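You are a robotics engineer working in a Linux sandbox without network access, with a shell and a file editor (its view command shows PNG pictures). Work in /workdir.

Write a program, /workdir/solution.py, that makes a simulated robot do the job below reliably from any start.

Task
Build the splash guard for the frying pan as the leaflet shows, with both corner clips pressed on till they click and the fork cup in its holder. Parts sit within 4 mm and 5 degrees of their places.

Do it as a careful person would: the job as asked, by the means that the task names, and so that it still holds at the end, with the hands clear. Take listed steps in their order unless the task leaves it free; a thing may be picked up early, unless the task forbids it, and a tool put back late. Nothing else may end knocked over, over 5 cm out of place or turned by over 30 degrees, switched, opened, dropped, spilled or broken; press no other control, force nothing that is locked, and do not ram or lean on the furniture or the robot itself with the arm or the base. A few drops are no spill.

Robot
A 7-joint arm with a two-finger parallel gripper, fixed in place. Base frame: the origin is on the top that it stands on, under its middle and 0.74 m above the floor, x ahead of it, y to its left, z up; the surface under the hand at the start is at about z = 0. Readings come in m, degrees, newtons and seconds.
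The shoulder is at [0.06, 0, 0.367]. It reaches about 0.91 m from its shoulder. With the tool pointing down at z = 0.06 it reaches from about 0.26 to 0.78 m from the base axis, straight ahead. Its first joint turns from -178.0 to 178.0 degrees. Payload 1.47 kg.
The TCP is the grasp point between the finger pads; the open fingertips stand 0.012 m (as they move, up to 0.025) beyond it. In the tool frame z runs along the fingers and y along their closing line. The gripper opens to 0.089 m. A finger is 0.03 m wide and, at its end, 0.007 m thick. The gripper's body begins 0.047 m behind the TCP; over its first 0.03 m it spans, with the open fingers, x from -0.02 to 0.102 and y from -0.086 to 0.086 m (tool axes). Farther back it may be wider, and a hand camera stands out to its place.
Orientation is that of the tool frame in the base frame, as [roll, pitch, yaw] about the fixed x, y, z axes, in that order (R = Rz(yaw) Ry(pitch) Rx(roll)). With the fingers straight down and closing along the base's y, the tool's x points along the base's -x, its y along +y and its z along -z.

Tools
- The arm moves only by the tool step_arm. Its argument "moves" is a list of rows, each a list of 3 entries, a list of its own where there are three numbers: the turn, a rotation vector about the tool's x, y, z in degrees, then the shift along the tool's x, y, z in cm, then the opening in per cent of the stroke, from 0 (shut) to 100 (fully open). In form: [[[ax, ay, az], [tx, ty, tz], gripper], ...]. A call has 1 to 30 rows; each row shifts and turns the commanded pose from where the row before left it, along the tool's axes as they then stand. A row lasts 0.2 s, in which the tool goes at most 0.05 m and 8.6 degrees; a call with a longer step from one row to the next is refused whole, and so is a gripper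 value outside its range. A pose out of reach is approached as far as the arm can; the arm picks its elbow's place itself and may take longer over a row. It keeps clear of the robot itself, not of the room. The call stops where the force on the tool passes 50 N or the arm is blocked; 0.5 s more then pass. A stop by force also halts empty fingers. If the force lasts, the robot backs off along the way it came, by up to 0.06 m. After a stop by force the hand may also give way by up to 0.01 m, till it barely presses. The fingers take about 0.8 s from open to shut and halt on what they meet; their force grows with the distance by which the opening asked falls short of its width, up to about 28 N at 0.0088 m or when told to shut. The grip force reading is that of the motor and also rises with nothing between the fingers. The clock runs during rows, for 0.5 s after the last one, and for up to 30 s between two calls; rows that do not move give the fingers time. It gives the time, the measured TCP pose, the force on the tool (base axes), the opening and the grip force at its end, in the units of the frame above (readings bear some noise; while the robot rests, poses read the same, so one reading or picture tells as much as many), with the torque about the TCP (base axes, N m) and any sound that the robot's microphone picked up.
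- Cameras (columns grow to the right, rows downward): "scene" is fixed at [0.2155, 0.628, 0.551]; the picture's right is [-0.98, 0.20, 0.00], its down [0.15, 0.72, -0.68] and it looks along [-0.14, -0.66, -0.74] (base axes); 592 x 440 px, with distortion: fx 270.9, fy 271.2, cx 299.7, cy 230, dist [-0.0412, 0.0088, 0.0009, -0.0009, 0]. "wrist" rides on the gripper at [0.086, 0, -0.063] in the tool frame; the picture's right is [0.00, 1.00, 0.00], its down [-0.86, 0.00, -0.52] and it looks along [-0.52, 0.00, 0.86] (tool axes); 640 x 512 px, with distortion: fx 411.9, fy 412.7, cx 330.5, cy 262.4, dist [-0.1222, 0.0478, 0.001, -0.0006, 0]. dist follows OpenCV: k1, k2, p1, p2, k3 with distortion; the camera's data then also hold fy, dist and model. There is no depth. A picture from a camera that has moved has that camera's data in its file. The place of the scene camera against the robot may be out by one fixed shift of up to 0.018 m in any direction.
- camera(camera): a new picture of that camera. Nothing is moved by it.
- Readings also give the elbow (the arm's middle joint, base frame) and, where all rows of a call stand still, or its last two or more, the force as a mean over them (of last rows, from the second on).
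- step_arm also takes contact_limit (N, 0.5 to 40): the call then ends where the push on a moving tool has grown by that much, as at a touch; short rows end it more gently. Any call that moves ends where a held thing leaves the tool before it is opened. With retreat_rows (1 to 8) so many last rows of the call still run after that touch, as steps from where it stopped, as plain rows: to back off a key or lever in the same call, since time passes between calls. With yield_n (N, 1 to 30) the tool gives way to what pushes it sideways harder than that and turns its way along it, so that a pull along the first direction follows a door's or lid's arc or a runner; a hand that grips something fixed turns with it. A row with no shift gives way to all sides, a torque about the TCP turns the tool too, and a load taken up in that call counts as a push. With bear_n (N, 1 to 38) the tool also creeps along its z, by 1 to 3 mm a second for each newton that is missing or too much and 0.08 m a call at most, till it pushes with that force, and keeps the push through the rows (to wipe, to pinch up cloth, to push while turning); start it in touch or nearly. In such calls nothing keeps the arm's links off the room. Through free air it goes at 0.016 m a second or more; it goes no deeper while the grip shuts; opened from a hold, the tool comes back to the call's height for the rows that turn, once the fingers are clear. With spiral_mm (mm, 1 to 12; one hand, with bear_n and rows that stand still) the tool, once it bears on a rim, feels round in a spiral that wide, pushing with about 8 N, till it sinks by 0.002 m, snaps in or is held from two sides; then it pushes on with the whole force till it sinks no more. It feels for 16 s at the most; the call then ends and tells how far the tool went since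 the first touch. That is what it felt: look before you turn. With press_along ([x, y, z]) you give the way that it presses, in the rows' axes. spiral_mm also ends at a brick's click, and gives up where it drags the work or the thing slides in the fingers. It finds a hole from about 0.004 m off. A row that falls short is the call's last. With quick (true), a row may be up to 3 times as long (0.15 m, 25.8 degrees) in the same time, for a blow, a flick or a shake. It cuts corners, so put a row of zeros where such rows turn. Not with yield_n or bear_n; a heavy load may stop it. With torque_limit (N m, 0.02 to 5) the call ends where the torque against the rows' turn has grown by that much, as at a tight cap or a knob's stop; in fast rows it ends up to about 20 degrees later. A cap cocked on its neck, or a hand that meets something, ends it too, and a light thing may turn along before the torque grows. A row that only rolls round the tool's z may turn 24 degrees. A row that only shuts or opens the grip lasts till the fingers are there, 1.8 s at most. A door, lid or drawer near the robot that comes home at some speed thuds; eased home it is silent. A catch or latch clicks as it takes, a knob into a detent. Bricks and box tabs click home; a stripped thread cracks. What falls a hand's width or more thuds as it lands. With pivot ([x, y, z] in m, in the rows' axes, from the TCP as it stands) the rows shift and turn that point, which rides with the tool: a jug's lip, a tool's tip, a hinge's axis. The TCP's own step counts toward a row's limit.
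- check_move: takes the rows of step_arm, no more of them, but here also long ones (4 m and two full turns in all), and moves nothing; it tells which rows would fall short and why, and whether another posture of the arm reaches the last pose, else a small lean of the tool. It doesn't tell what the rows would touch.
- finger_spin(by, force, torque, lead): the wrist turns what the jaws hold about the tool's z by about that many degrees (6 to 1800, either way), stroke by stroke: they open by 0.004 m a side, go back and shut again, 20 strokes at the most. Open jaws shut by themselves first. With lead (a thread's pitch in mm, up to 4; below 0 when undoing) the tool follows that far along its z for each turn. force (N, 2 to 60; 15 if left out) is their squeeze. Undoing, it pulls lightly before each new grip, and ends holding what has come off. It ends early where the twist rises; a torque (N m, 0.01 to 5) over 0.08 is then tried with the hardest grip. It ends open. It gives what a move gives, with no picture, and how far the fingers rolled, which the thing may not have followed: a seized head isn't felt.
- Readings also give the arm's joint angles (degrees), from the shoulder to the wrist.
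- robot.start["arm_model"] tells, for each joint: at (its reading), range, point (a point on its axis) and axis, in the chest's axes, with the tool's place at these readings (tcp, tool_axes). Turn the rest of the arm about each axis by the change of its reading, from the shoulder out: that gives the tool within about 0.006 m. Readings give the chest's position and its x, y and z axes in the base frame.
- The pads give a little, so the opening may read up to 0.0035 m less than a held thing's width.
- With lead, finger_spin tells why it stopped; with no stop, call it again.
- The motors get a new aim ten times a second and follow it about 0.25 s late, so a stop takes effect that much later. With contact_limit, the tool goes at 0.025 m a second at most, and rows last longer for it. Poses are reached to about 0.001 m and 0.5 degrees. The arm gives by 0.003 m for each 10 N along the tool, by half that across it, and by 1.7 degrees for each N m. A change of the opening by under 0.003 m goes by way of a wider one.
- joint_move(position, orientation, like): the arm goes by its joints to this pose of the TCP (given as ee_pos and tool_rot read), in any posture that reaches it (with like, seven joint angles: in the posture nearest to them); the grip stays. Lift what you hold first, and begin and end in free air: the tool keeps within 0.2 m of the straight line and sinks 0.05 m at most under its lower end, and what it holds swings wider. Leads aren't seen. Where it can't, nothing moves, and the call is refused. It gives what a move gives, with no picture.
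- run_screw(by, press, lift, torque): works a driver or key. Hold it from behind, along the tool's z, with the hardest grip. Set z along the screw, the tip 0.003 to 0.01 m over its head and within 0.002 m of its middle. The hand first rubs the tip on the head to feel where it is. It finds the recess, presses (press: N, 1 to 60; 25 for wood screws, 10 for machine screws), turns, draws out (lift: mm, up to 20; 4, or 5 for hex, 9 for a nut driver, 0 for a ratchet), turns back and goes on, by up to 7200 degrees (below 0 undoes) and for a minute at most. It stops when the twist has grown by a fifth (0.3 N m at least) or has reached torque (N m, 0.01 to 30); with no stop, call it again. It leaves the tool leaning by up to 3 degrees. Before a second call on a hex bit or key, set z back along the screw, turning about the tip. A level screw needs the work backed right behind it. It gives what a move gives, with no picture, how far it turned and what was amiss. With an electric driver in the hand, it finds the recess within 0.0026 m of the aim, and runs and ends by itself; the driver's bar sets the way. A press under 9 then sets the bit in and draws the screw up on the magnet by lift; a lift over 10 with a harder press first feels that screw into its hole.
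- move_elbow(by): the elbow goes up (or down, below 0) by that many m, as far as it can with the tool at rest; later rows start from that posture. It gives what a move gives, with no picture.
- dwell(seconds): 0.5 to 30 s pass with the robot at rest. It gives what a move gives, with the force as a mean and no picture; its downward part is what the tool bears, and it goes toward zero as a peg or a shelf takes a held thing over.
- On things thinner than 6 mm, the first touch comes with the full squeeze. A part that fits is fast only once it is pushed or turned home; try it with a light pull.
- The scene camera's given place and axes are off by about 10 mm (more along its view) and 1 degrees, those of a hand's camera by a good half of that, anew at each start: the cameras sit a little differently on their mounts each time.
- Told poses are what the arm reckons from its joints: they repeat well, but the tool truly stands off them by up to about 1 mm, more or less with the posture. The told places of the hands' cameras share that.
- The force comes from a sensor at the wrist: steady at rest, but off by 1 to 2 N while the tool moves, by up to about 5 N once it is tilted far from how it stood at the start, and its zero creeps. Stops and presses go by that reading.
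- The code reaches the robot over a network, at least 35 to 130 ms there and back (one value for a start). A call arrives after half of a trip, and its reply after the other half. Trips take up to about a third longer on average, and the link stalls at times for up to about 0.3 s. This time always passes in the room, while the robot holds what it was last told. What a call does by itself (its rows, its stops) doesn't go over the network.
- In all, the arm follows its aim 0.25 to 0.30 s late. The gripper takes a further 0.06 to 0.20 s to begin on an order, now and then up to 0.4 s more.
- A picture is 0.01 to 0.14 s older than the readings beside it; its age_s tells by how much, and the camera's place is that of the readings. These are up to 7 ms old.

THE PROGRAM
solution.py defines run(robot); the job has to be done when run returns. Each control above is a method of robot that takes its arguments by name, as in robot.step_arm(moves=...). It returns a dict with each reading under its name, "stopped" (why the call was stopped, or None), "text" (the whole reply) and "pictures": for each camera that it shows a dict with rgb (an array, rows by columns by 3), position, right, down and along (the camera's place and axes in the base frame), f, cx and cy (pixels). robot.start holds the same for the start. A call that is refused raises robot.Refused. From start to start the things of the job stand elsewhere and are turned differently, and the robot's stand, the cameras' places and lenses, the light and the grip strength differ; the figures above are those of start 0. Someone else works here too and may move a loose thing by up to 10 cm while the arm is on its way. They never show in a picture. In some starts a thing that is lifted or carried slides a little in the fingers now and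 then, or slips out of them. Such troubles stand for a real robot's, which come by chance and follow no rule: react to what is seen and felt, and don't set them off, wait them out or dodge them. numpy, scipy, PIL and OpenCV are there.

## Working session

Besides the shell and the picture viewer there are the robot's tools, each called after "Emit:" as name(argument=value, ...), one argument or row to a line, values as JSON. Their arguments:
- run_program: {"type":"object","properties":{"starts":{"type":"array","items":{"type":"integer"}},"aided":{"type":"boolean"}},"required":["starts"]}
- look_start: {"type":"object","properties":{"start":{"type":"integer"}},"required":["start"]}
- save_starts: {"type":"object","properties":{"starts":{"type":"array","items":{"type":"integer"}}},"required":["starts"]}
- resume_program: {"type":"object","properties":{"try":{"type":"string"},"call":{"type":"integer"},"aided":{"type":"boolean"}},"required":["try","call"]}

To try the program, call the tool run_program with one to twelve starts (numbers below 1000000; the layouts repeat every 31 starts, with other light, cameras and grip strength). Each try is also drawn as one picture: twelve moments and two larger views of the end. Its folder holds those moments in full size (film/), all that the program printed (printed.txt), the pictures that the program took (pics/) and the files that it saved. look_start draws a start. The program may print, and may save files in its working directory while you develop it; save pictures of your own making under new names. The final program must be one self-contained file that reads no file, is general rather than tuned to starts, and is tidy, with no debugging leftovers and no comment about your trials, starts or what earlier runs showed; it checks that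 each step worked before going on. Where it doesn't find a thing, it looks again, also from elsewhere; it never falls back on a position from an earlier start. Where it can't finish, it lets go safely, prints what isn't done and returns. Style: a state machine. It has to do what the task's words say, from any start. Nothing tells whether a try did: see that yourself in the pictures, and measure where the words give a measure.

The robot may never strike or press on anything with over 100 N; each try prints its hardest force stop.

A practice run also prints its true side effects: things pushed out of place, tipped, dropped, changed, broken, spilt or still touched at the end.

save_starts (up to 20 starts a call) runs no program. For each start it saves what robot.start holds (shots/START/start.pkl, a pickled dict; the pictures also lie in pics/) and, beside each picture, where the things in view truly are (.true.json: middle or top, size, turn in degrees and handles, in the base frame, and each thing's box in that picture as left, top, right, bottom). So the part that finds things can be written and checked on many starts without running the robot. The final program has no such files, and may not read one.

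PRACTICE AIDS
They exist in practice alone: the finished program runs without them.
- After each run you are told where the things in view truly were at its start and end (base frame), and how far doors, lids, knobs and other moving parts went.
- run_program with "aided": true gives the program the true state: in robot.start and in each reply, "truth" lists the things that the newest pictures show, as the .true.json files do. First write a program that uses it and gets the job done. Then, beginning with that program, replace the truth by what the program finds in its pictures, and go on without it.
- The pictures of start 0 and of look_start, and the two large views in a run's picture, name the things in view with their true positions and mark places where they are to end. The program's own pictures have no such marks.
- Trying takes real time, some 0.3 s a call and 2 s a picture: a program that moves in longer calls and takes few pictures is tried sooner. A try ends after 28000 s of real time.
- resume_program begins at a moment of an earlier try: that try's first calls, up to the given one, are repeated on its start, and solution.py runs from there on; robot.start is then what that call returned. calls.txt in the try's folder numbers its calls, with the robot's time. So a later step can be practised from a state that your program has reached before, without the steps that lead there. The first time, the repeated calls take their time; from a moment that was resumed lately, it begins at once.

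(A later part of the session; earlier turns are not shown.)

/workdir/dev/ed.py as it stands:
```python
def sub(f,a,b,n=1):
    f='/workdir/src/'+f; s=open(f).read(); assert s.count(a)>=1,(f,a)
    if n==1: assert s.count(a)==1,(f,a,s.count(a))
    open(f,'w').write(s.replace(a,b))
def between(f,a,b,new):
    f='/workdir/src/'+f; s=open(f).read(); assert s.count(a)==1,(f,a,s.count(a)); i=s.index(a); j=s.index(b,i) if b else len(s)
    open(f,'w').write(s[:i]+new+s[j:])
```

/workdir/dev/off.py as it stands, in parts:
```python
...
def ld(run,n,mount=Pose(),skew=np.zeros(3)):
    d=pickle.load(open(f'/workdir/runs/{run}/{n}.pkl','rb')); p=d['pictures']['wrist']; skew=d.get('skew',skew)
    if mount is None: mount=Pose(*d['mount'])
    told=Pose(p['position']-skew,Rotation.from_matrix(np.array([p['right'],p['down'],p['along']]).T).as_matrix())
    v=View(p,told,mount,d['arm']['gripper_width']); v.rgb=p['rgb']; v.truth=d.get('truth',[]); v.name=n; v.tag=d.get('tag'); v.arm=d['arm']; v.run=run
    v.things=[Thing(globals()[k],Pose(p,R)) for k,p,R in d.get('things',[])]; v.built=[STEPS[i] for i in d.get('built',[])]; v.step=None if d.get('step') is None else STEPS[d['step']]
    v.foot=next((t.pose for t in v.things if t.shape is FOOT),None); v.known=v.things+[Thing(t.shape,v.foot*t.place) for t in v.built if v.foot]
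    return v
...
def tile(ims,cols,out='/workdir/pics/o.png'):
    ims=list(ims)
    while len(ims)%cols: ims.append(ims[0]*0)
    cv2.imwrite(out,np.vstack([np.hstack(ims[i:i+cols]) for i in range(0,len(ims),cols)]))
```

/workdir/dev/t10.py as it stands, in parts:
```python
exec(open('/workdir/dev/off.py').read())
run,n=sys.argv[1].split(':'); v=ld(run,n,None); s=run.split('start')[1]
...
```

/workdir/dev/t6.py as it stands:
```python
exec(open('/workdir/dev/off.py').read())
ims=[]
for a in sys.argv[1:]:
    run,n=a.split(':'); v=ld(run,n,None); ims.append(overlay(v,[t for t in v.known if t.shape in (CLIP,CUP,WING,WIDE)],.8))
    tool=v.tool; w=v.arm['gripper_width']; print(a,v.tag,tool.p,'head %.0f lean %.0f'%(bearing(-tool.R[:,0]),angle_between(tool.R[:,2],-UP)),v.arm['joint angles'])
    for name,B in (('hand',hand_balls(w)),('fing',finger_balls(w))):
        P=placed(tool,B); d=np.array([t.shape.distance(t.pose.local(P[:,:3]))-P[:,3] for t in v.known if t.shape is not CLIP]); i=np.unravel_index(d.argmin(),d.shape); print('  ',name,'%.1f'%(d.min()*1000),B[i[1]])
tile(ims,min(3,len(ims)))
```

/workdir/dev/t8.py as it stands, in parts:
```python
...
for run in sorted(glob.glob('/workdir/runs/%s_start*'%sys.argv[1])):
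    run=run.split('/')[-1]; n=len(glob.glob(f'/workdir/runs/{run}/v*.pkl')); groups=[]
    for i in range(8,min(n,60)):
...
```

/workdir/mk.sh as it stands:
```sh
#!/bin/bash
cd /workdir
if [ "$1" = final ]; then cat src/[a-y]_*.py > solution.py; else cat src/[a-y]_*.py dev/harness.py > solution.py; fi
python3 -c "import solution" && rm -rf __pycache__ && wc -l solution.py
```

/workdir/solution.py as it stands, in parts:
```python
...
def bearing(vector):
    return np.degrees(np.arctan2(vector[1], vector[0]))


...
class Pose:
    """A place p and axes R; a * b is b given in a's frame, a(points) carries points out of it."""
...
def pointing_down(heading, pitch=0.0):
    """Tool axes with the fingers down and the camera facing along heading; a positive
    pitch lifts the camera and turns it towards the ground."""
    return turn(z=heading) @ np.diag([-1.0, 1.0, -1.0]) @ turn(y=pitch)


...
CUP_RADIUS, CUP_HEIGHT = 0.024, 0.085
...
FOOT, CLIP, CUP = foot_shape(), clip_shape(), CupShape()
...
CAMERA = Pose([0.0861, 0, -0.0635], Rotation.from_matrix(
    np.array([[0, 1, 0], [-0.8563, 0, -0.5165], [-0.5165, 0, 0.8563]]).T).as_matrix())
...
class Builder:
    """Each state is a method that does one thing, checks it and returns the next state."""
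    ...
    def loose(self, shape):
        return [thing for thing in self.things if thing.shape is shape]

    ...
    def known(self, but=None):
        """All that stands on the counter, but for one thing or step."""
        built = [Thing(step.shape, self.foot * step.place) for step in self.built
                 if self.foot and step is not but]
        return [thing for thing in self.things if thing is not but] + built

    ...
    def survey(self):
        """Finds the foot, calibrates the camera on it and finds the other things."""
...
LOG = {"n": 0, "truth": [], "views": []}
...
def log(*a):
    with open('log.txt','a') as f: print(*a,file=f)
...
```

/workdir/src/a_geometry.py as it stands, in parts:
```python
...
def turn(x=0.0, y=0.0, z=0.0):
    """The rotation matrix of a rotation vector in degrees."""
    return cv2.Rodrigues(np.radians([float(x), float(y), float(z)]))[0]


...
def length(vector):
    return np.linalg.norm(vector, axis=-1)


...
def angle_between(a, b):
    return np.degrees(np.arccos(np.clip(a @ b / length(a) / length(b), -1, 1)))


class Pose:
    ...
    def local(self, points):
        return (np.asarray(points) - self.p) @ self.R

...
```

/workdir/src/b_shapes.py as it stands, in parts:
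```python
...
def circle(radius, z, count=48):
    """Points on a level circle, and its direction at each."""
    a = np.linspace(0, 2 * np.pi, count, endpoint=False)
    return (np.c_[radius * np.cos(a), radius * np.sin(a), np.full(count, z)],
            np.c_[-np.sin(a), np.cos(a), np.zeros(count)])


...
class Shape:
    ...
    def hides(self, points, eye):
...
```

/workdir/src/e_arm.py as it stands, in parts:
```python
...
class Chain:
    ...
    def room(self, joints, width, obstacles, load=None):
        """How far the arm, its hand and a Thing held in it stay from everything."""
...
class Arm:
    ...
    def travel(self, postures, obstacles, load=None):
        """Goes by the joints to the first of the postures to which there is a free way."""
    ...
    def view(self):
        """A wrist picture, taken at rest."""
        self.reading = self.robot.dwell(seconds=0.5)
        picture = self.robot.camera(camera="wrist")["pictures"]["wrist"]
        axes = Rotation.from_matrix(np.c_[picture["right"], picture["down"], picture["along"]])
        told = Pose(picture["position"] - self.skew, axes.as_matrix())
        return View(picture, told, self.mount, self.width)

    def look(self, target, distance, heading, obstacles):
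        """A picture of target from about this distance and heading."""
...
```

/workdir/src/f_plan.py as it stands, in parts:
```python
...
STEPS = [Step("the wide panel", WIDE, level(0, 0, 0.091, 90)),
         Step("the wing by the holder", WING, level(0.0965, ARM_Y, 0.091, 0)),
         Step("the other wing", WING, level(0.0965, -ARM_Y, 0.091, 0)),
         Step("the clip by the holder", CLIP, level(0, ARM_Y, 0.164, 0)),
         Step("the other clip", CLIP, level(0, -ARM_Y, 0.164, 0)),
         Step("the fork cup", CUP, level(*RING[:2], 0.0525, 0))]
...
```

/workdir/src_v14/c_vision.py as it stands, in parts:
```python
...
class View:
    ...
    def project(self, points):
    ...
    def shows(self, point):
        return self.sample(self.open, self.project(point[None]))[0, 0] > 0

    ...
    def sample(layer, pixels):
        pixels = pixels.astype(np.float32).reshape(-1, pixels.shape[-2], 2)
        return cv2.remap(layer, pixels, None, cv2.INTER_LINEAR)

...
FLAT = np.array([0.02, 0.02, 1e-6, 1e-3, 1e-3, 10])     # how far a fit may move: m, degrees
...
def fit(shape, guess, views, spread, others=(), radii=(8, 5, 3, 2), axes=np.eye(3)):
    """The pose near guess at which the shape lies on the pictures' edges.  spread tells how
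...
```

View /workdir/pics/o.png

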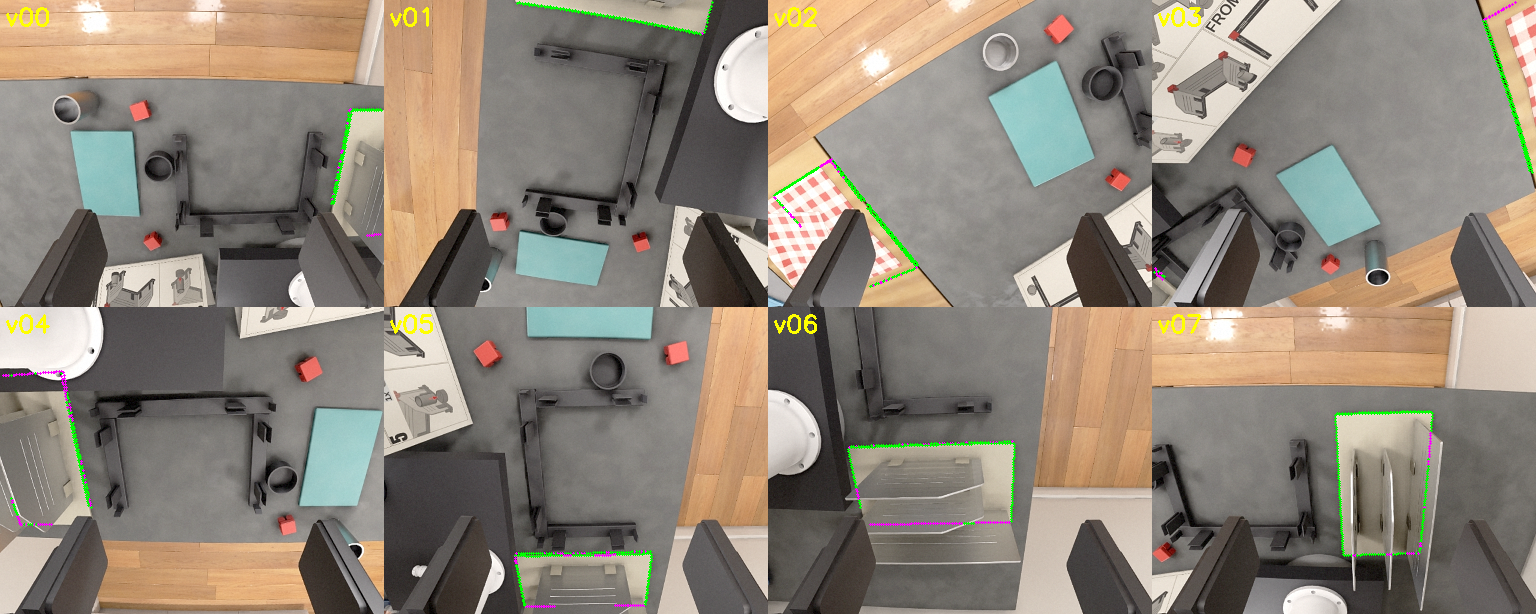

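```bash
cd /workdir && grep -n "examine.*fork cup" runs/016_*/log.txt | cut -c6-80; sed -n '/seat.*fork cup/,$p' runs/016_start42/log.txt | cut -c1-170 | grep "cup" | head -14; python3 dev/t6.py 016_start57:v53 016_start57:v54 016_start57:v55 016_start57:v56 016_start57:v103 016_start57:v107 >/dev/null
```

```text
016_start36/log.txt:111: 448.4 examine  v48 the fork cup
016_start36/log.txt:123: 495.9 examine  v54 the fork cup
016_start38/log.txt:108: 378.8 examine  v46 the fork cup
016_start38/log.txt:120: 430.2 examine  v52 the fork cup
016_start38/log.txt:126: 456.8 examine  v58 the fork cup
016_start38/log.txt:132: 481.9 examine  v64 the fork cup
016_start38/log.txt:138: 507.5 examine  v70 the fork cup
016_start38/log.txt:144: 532.9 examine  v76 the fork cup
016_start38/log.txt:150: 558.0 examine  v82 the fork cup
016_start38/log.txt:156: 583.2 examine  v88 the fork cup
016_start40/log.txt:119: 456.2 examine  v52 the fork cup
016_start40/log.txt:131: 506.3 examine  v58 the fork cup
016_start42/log.txt:96: 343.0 examine  v40 the fork cup
016_start42/log.txt:108: 392.4 examine  v46 the fork cup
016_start42/log.txt:120: 450.7 examine  v54 the fork cup
016_start44/log.txt:123: 431.0 examine  v52 the fork cup
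016_start44/log.txt:135: 483.0 examine  v58 the fork cup
016_start44/log.txt:155: 608.0 examine  v80 the fork cup
016_start44/log.txt:168: 688.5 examine  v96 the fork cup
016_start44/log.txt:191: 848.7 examine  v128 the fork cup
016_start44/log.txt:216:1019.4 examine  v162 the fork cup
016_start57/log.txt:109: 418.2 examine  v47 the fork cup
016_start57/log.txt:121: 465.1 examine  v53 the fork cup
016_start57/log.txt:135: 534.8 examine  v61 the fork cup
016_start57/log.txt:162: 688.5 examine  v75 the fork cup
016_start57/log.txt:174: 742.4 examine  v83 the fork cup
016_start57/log.txt:185: 793.2 examine  v90 the fork cup
016_start57/log.txt:197: 845.3 examine  v98 the fork cup
 490.1 seat     v58 the fork cup
 505.9 check    v59 the fork cup
   at_place the fork cup none
   at_place the fork cup True [-0.527 -1.234 -0.178] [0. 0. 0.] 0.61 true-est[-0.9 0.8 0.7] tilt 0/180
   at_place the fork cup none
   !! Setback the fork cup is not in its place [0.4001, 0.1726, 0.3953] 0.0888
 526.3 search   v65 the fork cup
   at_place the fork cup True [-0.66  -0.17  -0.275] [ 0.1 -0.  -0. ] 0.60 true-est[-0.9 0.8 0.8] tilt 0/180
   at_place the fork cup none
   !! Setback the fork cup is not in its place [0.3993, 0.1728, 0.3953] 0.0888
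 547.8 search   v70 the fork cup
   at_place the fork cup True [-0.45  -0.24  -0.288] [ 0. -0. -0.] 0.58 true-est[-0.6 0.8 0.8] tilt 0/180
   at_place the fork cup none
   !! Setback the fork cup is not in its place [0.3988, 0.1732, 0.3954] 0.0888
```

View /workdir/pics/o.png

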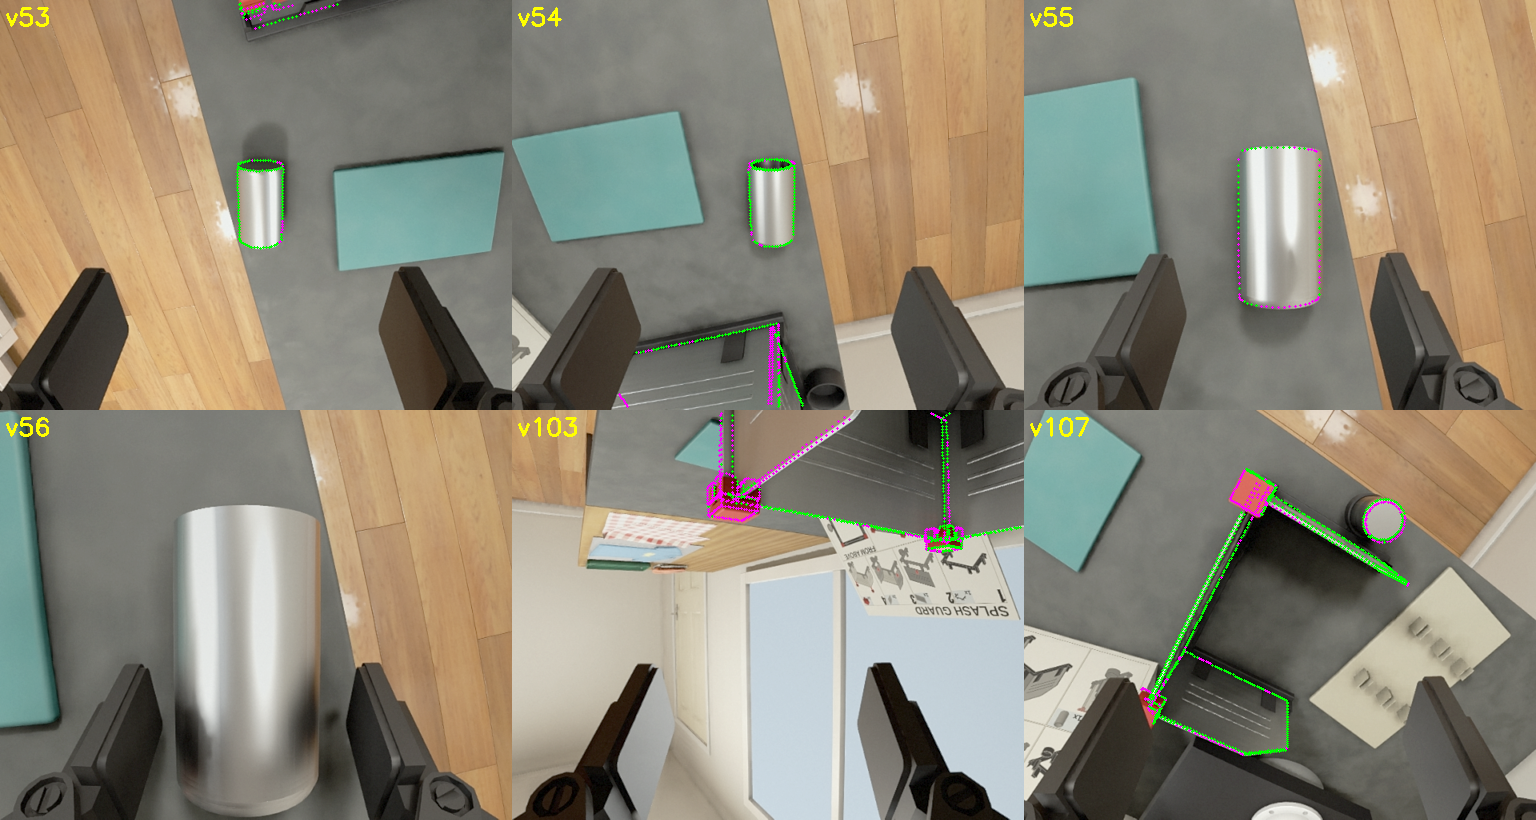

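```bash
cd /workdir && python3 - <<'EOF'
exec(open('/workdir/dev/ed.py').read())
between('e_arm.py','    def look(self',None,'''    def look(self, target, distance, heading, obstacles, low=False):
        """A picture of target from about this distance and heading; from above, or from low."""
        pitches, least = ((-20, -10, -30, 0), 0.15) if low else ((10, 0, 25, -15, 45), 0.24)
        axes = (pointing_down(heading + aside, pitch)
                for aside in (0, 25, -25, 50, -50, 90, -90, 180) for pitch in pitches)
        goals = (Pose(target - R @ CAMERA([0, 0, distance]), R) for R in axes)
        postures = (joints for goal in goals if goal.p[2] > least
                    for joints in self.chain.postures(goal)
                    if self.chain.room(joints, self.width, obstacles) > 0.02)
        self.travel(itertools.islice(postures, 12), obstacles)
        return self.view()
''')
EOF
./mk.sh && cat >> solution.py <<'EOF'

def run(robot):
    b=Builder(robot); b.survey(); LOG['state']='ends'
    cup,=b.loose(CUP); log(cup.pose.p,cup.pose.R[:,2])
    for end in (0,180):
        for d,aside in ((.3,0),(.38,25),(.26,-25)):
            p=cup.pose([0,0,CUP_HEIGHT/2*(1 if end==0 else -1)])
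            try: b.arm.look(p,d,bearing(cup.pose.R[:,2])+end+aside,b.known(),True)
            except Exception as e: log(e)
EOF
```

```text
1600 solution.py
```

Emit:
run_program(
  starts=[45,58,76,89,107,120],
  aided=true,
)

```text
start 45: the program ran to its end; ended at 71 s after 44 calls; force stops 0; side effects: none; picture: runs/017_start45/film.png
truly, at the start (base frame, m): splash guard foot middle [0.31, 0.227, 0.033], turned -104.0 degrees; wide guard panel middle [0.329, -0.139, 0.083], turned 2.0 degrees; guard wing middle [0.327, -0.084, 0.083], turned -178.0 degrees; guard wing middle [0.325, -0.029, 0.083], turned -178.0 degrees; fork cup middle [0.161, 0.548, 0.024], turned -90.0 degrees; corner clip middle [0.375, 0.476, 0.02], turned 83.0 degrees; corner clip middle [0.471, 0.564, 0.012], turned -28.0 degrees; slotted panel board middle [0.327, -0.086, 0.019], turned 92.0 degrees; teal clip board middle [0.32, 0.508, 0.004], turned 90.0 degrees
truly, at the end (base frame, m): splash guard foot middle [0.31, 0.227, 0.033], turned -104.0 degrees; wide guard panel middle [0.329, -0.139, 0.083], turned 2.0 degrees; guard wing middle [0.327, -0.084, 0.083], turned -178.0 degrees; guard wing middle [0.325, -0.029, 0.083], turned -178.0 degrees; fork cup middle [0.161, 0.548, 0.024], turned -90.0 degrees; corner clip middle [0.471, 0.564, 0.012], turned -28.0 degrees; teal clip board middle [0.32, 0.508, 0.004], turned 90.0 degrees; splash guard leaflet middle [-0.037, 0.473, 0.133], turned 73.0 degrees

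start 58: the program ran to its end; ended at 68 s after 44 calls; force stops 0; side effects: none; picture: runs/017_start58/film.png
truly, at the start (base frame, m): splash guard foot middle [0.364, 0.169, 0.033], turned 85.0 degrees; wide guard panel middle [0.378, -0.181, 0.083], turned 3.0 degrees; guard wing middle [0.375, -0.126, 0.083], turned -177.0 degrees; guard wing middle [0.373, -0.071, 0.083], turned -177.0 degrees; fork cup middle [0.22, 0.5, 0.024], turned 87.0 degrees; corner clip middle [0.529, 0.231, 0.012], turned 37.0 degrees; corner clip middle [0.423, 0.563, 0.012], turned 43.0 degrees; slotted panel board middle [0.375, -0.129, 0.019], turned 93.0 degrees
truly, at the end (base frame, m): splash guard foot middle [0.364, 0.169, 0.033], turned 85.0 degrees; wide guard panel middle [0.378, -0.181, 0.083], turned 3.0 degrees; guard wing middle [0.375, -0.126, 0.083], turned -177.0 degrees; guard wing middle [0.373, -0.071, 0.083], turned -177.0 degrees; fork cup middle [0.22, 0.5, 0.024], turned 87.0 degrees; corner clip middle [0.529, 0.231, 0.012], turned 37.0 degrees; corner clip middle [0.423, 0.563, 0.012], turned 43.0 degrees; teal clip board middle [0.375, 0.453, 0.004], turned 87.0 degrees; splash guard leaflet middle [0.006, 0.445, 0.133], turned 88.0 degrees

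start 76: the program ran to its end; ended at 70 s after 44 calls; force stops 0; side effects: none; picture: runs/017_start76/film.png
truly, at the start (base frame, m): splash guard foot middle [0.31, 0.227, 0.033], turned -104.0 degrees; wide guard panel middle [0.329, -0.139, 0.083], turned 2.0 degrees; guard wing middle [0.327, -0.084, 0.083], turned -178.0 degrees; guard wing middle [0.325, -0.029, 0.083], turned -178.0 degrees; fork cup middle [0.161, 0.548, 0.024], turned -90.0 degrees; corner clip middle [0.375, 0.476, 0.02], turned 83.0 degrees; corner clip middle [0.471, 0.564, 0.012], turned -28.0 degrees; slotted panel board middle [0.327, -0.086, 0.019], turned 92.0 degrees
truly, at the end (base frame, m): splash guard foot middle [0.31, 0.227, 0.033], turned -104.0 degrees; wide guard panel middle [0.329, -0.139, 0.083], turned 2.0 degrees; fork cup middle [0.161, 0.548, 0.024], turned -90.0 degrees; corner clip middle [0.375, 0.476, 0.02], turned 83.0 degrees; corner clip middle [0.471, 0.564, 0.012], turned -28.0 degrees; teal clip board middle [0.32, 0.508, 0.004], turned 90.0 degrees; splash guard leaflet middle [-0.037, 0.473, 0.133], turned 73.0 degrees

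start 89: the program ran to its end; ended at 71 s after 44 calls; force stops 0; side effects: none; picture: runs/017_start89/film.png
truly, at the start (base frame, m): splash guard foot middle [0.364, 0.169, 0.033], turned 85.0 degrees; wide guard panel middle [0.378, -0.181, 0.083], turned 3.0 degrees; guard wing middle [0.375, -0.126, 0.083], turned -177.0 degrees; guard wing middle [0.373, -0.071, 0.083], turned -177.0 degrees; fork cup middle [0.22, 0.5, 0.024], turned 87.0 degrees; corner clip middle [0.529, 0.231, 0.012], turned 37.0 degrees; corner clip middle [0.423, 0.563, 0.012], turned 43.0 degrees; teal clip board middle [0.375, 0.453, 0.004], turned 87.0 degrees
truly, at the end (base frame, m): splash guard foot middle [0.364, 0.169, 0.033], turned 85.0 degrees; wide guard panel middle [0.378, -0.181, 0.083], turned 3.0 degrees; guard wing middle [0.375, -0.126, 0.083], turned -177.0 degrees; guard wing middle [0.373, -0.071, 0.083], turned -177.0 degrees; fork cup middle [0.22, 0.5, 0.024], turned 87.0 degrees; corner clip middle [0.423, 0.563, 0.012], turned 43.0 degrees; teal clip board middle [0.375, 0.453, 0.004], turned 87.0 degrees; splash guard leaflet middle [0.006, 0.445, 0.133], turned 88.0 degrees

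start 107: the program ran to its end; ended at 70 s after 44 calls; force stops 0; side effects: none; picture: runs/017_start107/film.png
truly, at the start (base frame, m): splash guard foot middle [0.31, 0.227, 0.033], turned -104.0 degrees; wide guard panel middle [0.329, -0.139, 0.083], turned 2.0 degrees; guard wing middle [0.327, -0.084, 0.083], turned -178.0 degrees; guard wing middle [0.325, -0.029, 0.083], turned -178.0 degrees; fork cup middle [0.161, 0.548, 0.024], turned -90.0 degrees; corner clip middle [0.375, 0.476, 0.02], turned 83.0 degrees; corner clip middle [0.471, 0.564, 0.012], turned -28.0 degrees; splash guard leaflet middle [-0.037, 0.473, 0.133], turned 73.0 degrees; teal clip board middle [0.32, 0.508, 0.004], turned 90.0 degrees
truly, at the end (base frame, m): splash guard foot middle [0.31, 0.227, 0.033], turned -104.0 degrees; wide guard panel middle [0.329, -0.139, 0.083], turned 2.0 degrees; guard wing middle [0.327, -0.084, 0.083], turned -178.0 degrees; guard wing middle [0.325, -0.029, 0.083], turned -178.0 degrees; fork cup middle [0.161, 0.548, 0.024], turned -90.0 degrees; corner clip middle [0.375, 0.476, 0.02], turned 83.0 degrees; corner clip middle [0.471, 0.564, 0.012], turned -28.0 degrees; teal clip board middle [0.32, 0.508, 0.004], turned 90.0 degrees; splash guard leaflet middle [-0.037, 0.473, 0.133], turned 73.0 degrees

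start 120: the program ran to its end; ended at 69 s after 44 calls; force stops 0; side effects: none; picture: runs/017_start120/film.png
truly, at the start (base frame, m): splash guard foot middle [0.364, 0.169, 0.033], turned 85.0 degrees; wide guard panel middle [0.378, -0.181, 0.083], turned 3.0 degrees; guard wing middle [0.375, -0.126, 0.083], turned -177.0 degrees; guard wing middle [0.373, -0.071, 0.083], turned -177.0 degrees; fork cup middle [0.22, 0.5, 0.024], turned 87.0 degrees; corner clip middle [0.529, 0.231, 0.012], turned 37.0 degrees; corner clip middle [0.423, 0.563, 0.012], turned 43.0 degrees; splash guard leaflet middle [0.006, 0.445, 0.133], turned 88.0 degrees; teal clip board middle [0.375, 0.453, 0.004], turned 87.0 degrees
truly, at the end (base frame, m): splash guard foot middle [0.364, 0.169, 0.033], turned 85.0 degrees; wide guard panel middle [0.378, -0.181, 0.083], turned 3.0 degrees; guard wing middle [0.375, -0.126, 0.083], turned -177.0 degrees; guard wing middle [0.373, -0.071, 0.083], turned -177.0 degrees; fork cup middle [0.22, 0.5, 0.024], turned 87.0 degrees; corner clip middle [0.529, 0.231, 0.012], turned 37.0 degrees; corner clip middle [0.423, 0.563, 0.012], turned 43.0 degrees; teal clip board middle [0.375, 0.453, 0.004], turned 87.0 degrees; splash guard leaflet middle [0.006, 0.445, 0.133], turned 88.0 degrees
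```

```bash
cd /workdir && ./mk.sh && cat > /tmp/q.py <<'EOF'
exec(open('/workdir/dev/off.py').read())
ims=[]
def crop(v,end):
    c=v.project(end([[0,0,CUP_HEIGHT/2]]))[0]; r=v.focal[0]*.04/length(v.eye.p-end([0,0,CUP_HEIGHT/2]))
    M=np.array([[64/r,0,64-c[0]*64/r],[0,64/r,64-c[1]*64/r]]); im=cv2.warpAffine(v.rgb[:,:,::-1],M,(128,128),flags=cv2.INTER_CUBIC)
    cv2.putText(im,'%d'%angle_between(v.eye.p-end([0,0,CUP_HEIGHT/2]),end.R[:,2]),(2,12),0,.45,(0,255,255),1); return im
for run in sorted(glob.glob('/workdir/runs/017_*')):
    run=run.split('/')[-1]
    for f in sorted(glob.glob(f'/workdir/runs/{run}/v*.pkl'))[-6:]:
        v=ld(run,f[-7:-4],None); cup=[t for t in v.things if t.shape is CUP][0].pose
        end=min(cup,cup*Pose(R=turn(x=180)),key=lambda e:angle_between(v.eye.p-e.p,e.R[:,2])); ims.append(crop(v,end))
for run,ns in (('016_start57',(104,105,106,107,108,47)),('016_start42',(60,61,62,63,64,40))):
    for n in ns:
        v=ld(run,'v%02d'%n,None); ims.append(crop(v,v.foot*STEPS[5].place if n>50 else [t for t in v.things if t.shape is CUP][0].pose))
tile(ims,12)
EOF
python3 /tmp/q.py
```

```text
1600 solution.py
```

View /workdir/pics/o.png

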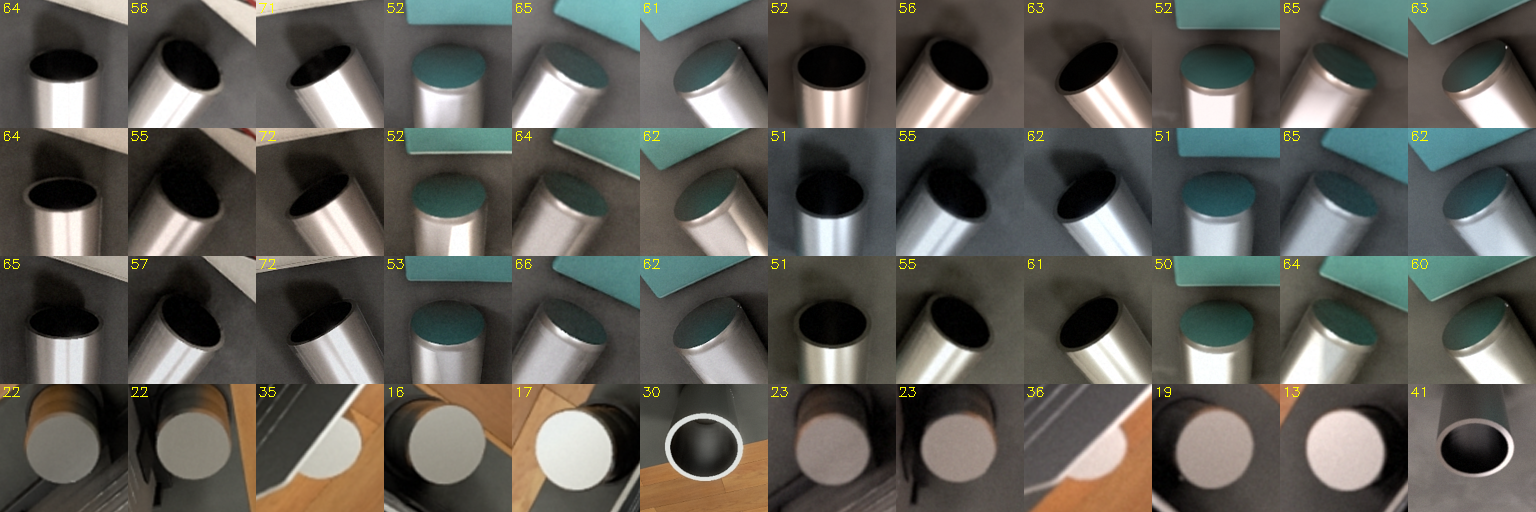

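```bash
cd /workdir && cat > dev/t13.py <<'EOF'
exec(open('/workdir/dev/off.py').read())
def feats(v,end):
    end=fit(CUP,end,[v],FLAT/4,radii=(5,3,2))
    def shades(*radii): return v.sample(v.grey,v.project(end(np.vstack([circle(r,CUP_HEIGHT/2,24)[0] for r in radii]))))
    ins=shades(.005,.01,.014,.017); lo=np.percentile(ins,25)
    return np.median(shades(.0222))-lo, np.median(v.grey)-lo, np.median(shades(.03,.034))-lo, np.percentile(ins,90)-np.percentile(ins,10)
def ang(v,e): return angle_between(v.eye.p-e([0,0,CUP_HEIGHT/2]),e.R[:,2])
def lying(run,ns):
    out=[]
    for n in ns:
        v=ld(run,'v%02d'%n,None); c=[t for t in v.things if t.shape is CUP]
        if not c: continue
        cup=c[0].pose; end=min(cup,cup*Pose(R=turn(x=180)),key=lambda e:ang(v,e))
        out.append('%4d %d:%.1f %.1f %.1f %.1f'%(bearing(end.R[:,2]),ang(v,end),*feats(v,end)))
    print(run[4:],' |'.join(out))
for run in sorted(glob.glob('/workdir/runs/017_*')): lying(run.split('/')[-1],range(8,14))
lying('016_start57',(53,54,61,62)); lying('016_start42',(46,47,54,55)); lying('016_start36',(54,55)); lying('016_start40',(58,59)); lying('015_start26',(34,35))
for run,ns in (('016_start57',(104,105,107,108)),('016_start42',(60,61,63,64))):
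    for n in ns: v=ld(run,'v%02d'%n,None); print('inverted',np.array(feats(v,v.foot*STEPS[5].place)))
F=[]
for run in sorted(glob.glob('/workdir/runs/01[345]_*')):
    run=run.split('/')[-1]; fs=sorted(glob.glob(f'/workdir/runs/{run}/v*.pkl'))
    for f in fs[-4:]:
        v=ld(run,f[-7:-4],None)
        if v.foot and (len(v.built)==6 or v.tag=='check' and v.step is STEPS[5]):
            e=v.foot*STEPS[5].place; top=e([[0,0,CUP_HEIGHT/2]])
            if v.shows(top[0]) and not any(s.hides(p.local(e(circle(.02,CUP_HEIGHT/2,8)[0])),p.local(v.eye.p)).any() for s,p in v.known if s is not CUP): F.append((ang(v,e),*feats(v,e)))
F=np.array(F); print(len(F)); print(np.percentile(F,[0,5,50,100],axis=0))
EOF
python3 dev/t13.py
```

```text
start107  179 64:1.3 2.0 1.6 0.4 | 179 56:1.4 2.0 1.8 0.4 | 179 71:1.2 2.0 1.6 0.5 |   0 52:0.1 0.5 0.3 0.3 |   0 65:0.1 0.5 0.3 0.1 |   0 61:0.1 0.6 0.4 0.2
start120  177 52:1.3 1.8 1.6 0.2 | 177 56:1.4 1.9 1.7 0.1 | 177 63:1.2 1.9 1.7 0.1 |  -2 52:0.2 0.7 0.4 0.5 |  -2 65:0.1 0.8 0.3 0.1 |  -2 63:0.3 0.7 0.5 0.5
start45  179 64:1.5 1.9 1.4 0.2 | 179 55:1.0 1.8 1.4 0.2 | 179 72:1.2 1.9 1.5 0.2 |   0 52:0.0 0.7 0.3 0.4 |   0 64:0.2 0.7 0.3 0.2 |   0 62:0.2 0.7 0.4 0.2
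start58  177 51:1.2 1.9 1.6 0.4 | 177 55:1.1 1.9 1.7 0.3 | 177 62:1.1 1.9 1.6 0.3 |  -2 51:0.1 0.5 0.2 0.3 |  -2 65:0.1 0.5 0.3 0.1 |  -2 62:0.2 0.6 0.4 0.3
start76  179 65:0.9 1.8 1.3 0.2 | 179 57:1.3 1.8 1.5 0.2 | 179 72:1.0 1.8 1.4 0.2 |   0 53:0.1 0.6 0.3 0.3 |   0 66:0.1 0.6 0.3 0.1 |   0 62:0.2 0.6 0.4 0.2
start89  177 51:1.3 1.9 1.6 0.3 | 177 55:1.3 1.9 1.8 0.1 | 177 61:1.3 1.9 1.7 0.1 |  -2 50:0.2 0.7 0.3 0.5 |  -2 64:0.1 0.7 0.3 0.1 |  -2 60:0.2 0.7 0.4 0.5
start57 -102 76:0.5 1.0 0.8 0.2 |  77 76:0.6 1.0 0.8 1.1 |-101 76:0.5 1.0 0.7 0.2 |  78 76:0.6 1.0 0.8 1.1
start42 -140 68:0.2 0.6 0.4 0.1 |  39 90:-0.0 -0.1 -0.1 0.4 |-139 68:0.2 0.6 0.4 0.1 |  40 90:-0.0 -0.1 -0.1 0.3
start36    9 31:1.7 1.1 1.2 1.3
start40  -64 41:-0.0 -0.4 -0.7 0.1
start26  -77 75:0.7 1.3 1.0 2.2 | 102 75:0.1 0.4 0.2 0.1
inverted [-0.05 -0.13 -0.62  0.04]
inverted [-0.09 -0.34 -0.76  0.03]
inverted [-0.18 -0.51 -0.82  0.09]
inverted [-0.15 -0.96 -0.89  0.07]
inverted [-0.08 -0.12 -0.85  0.06]
inverted [-0.1  -0.34 -0.97  0.04]
inverted [-0.15 -0.54 -0.86  0.07]
inverted [-0.16 -0.86 -1.02  0.1 ]
65
[[ 3.88  0.4  -0.11 -0.88  0.37]
 [ 9.8   0.48 -0.   -0.5   0.44]
 [18.9   0.85  0.32  0.08  0.61]
 [29.33  4.41  4.13  3.11  4.85]]
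```

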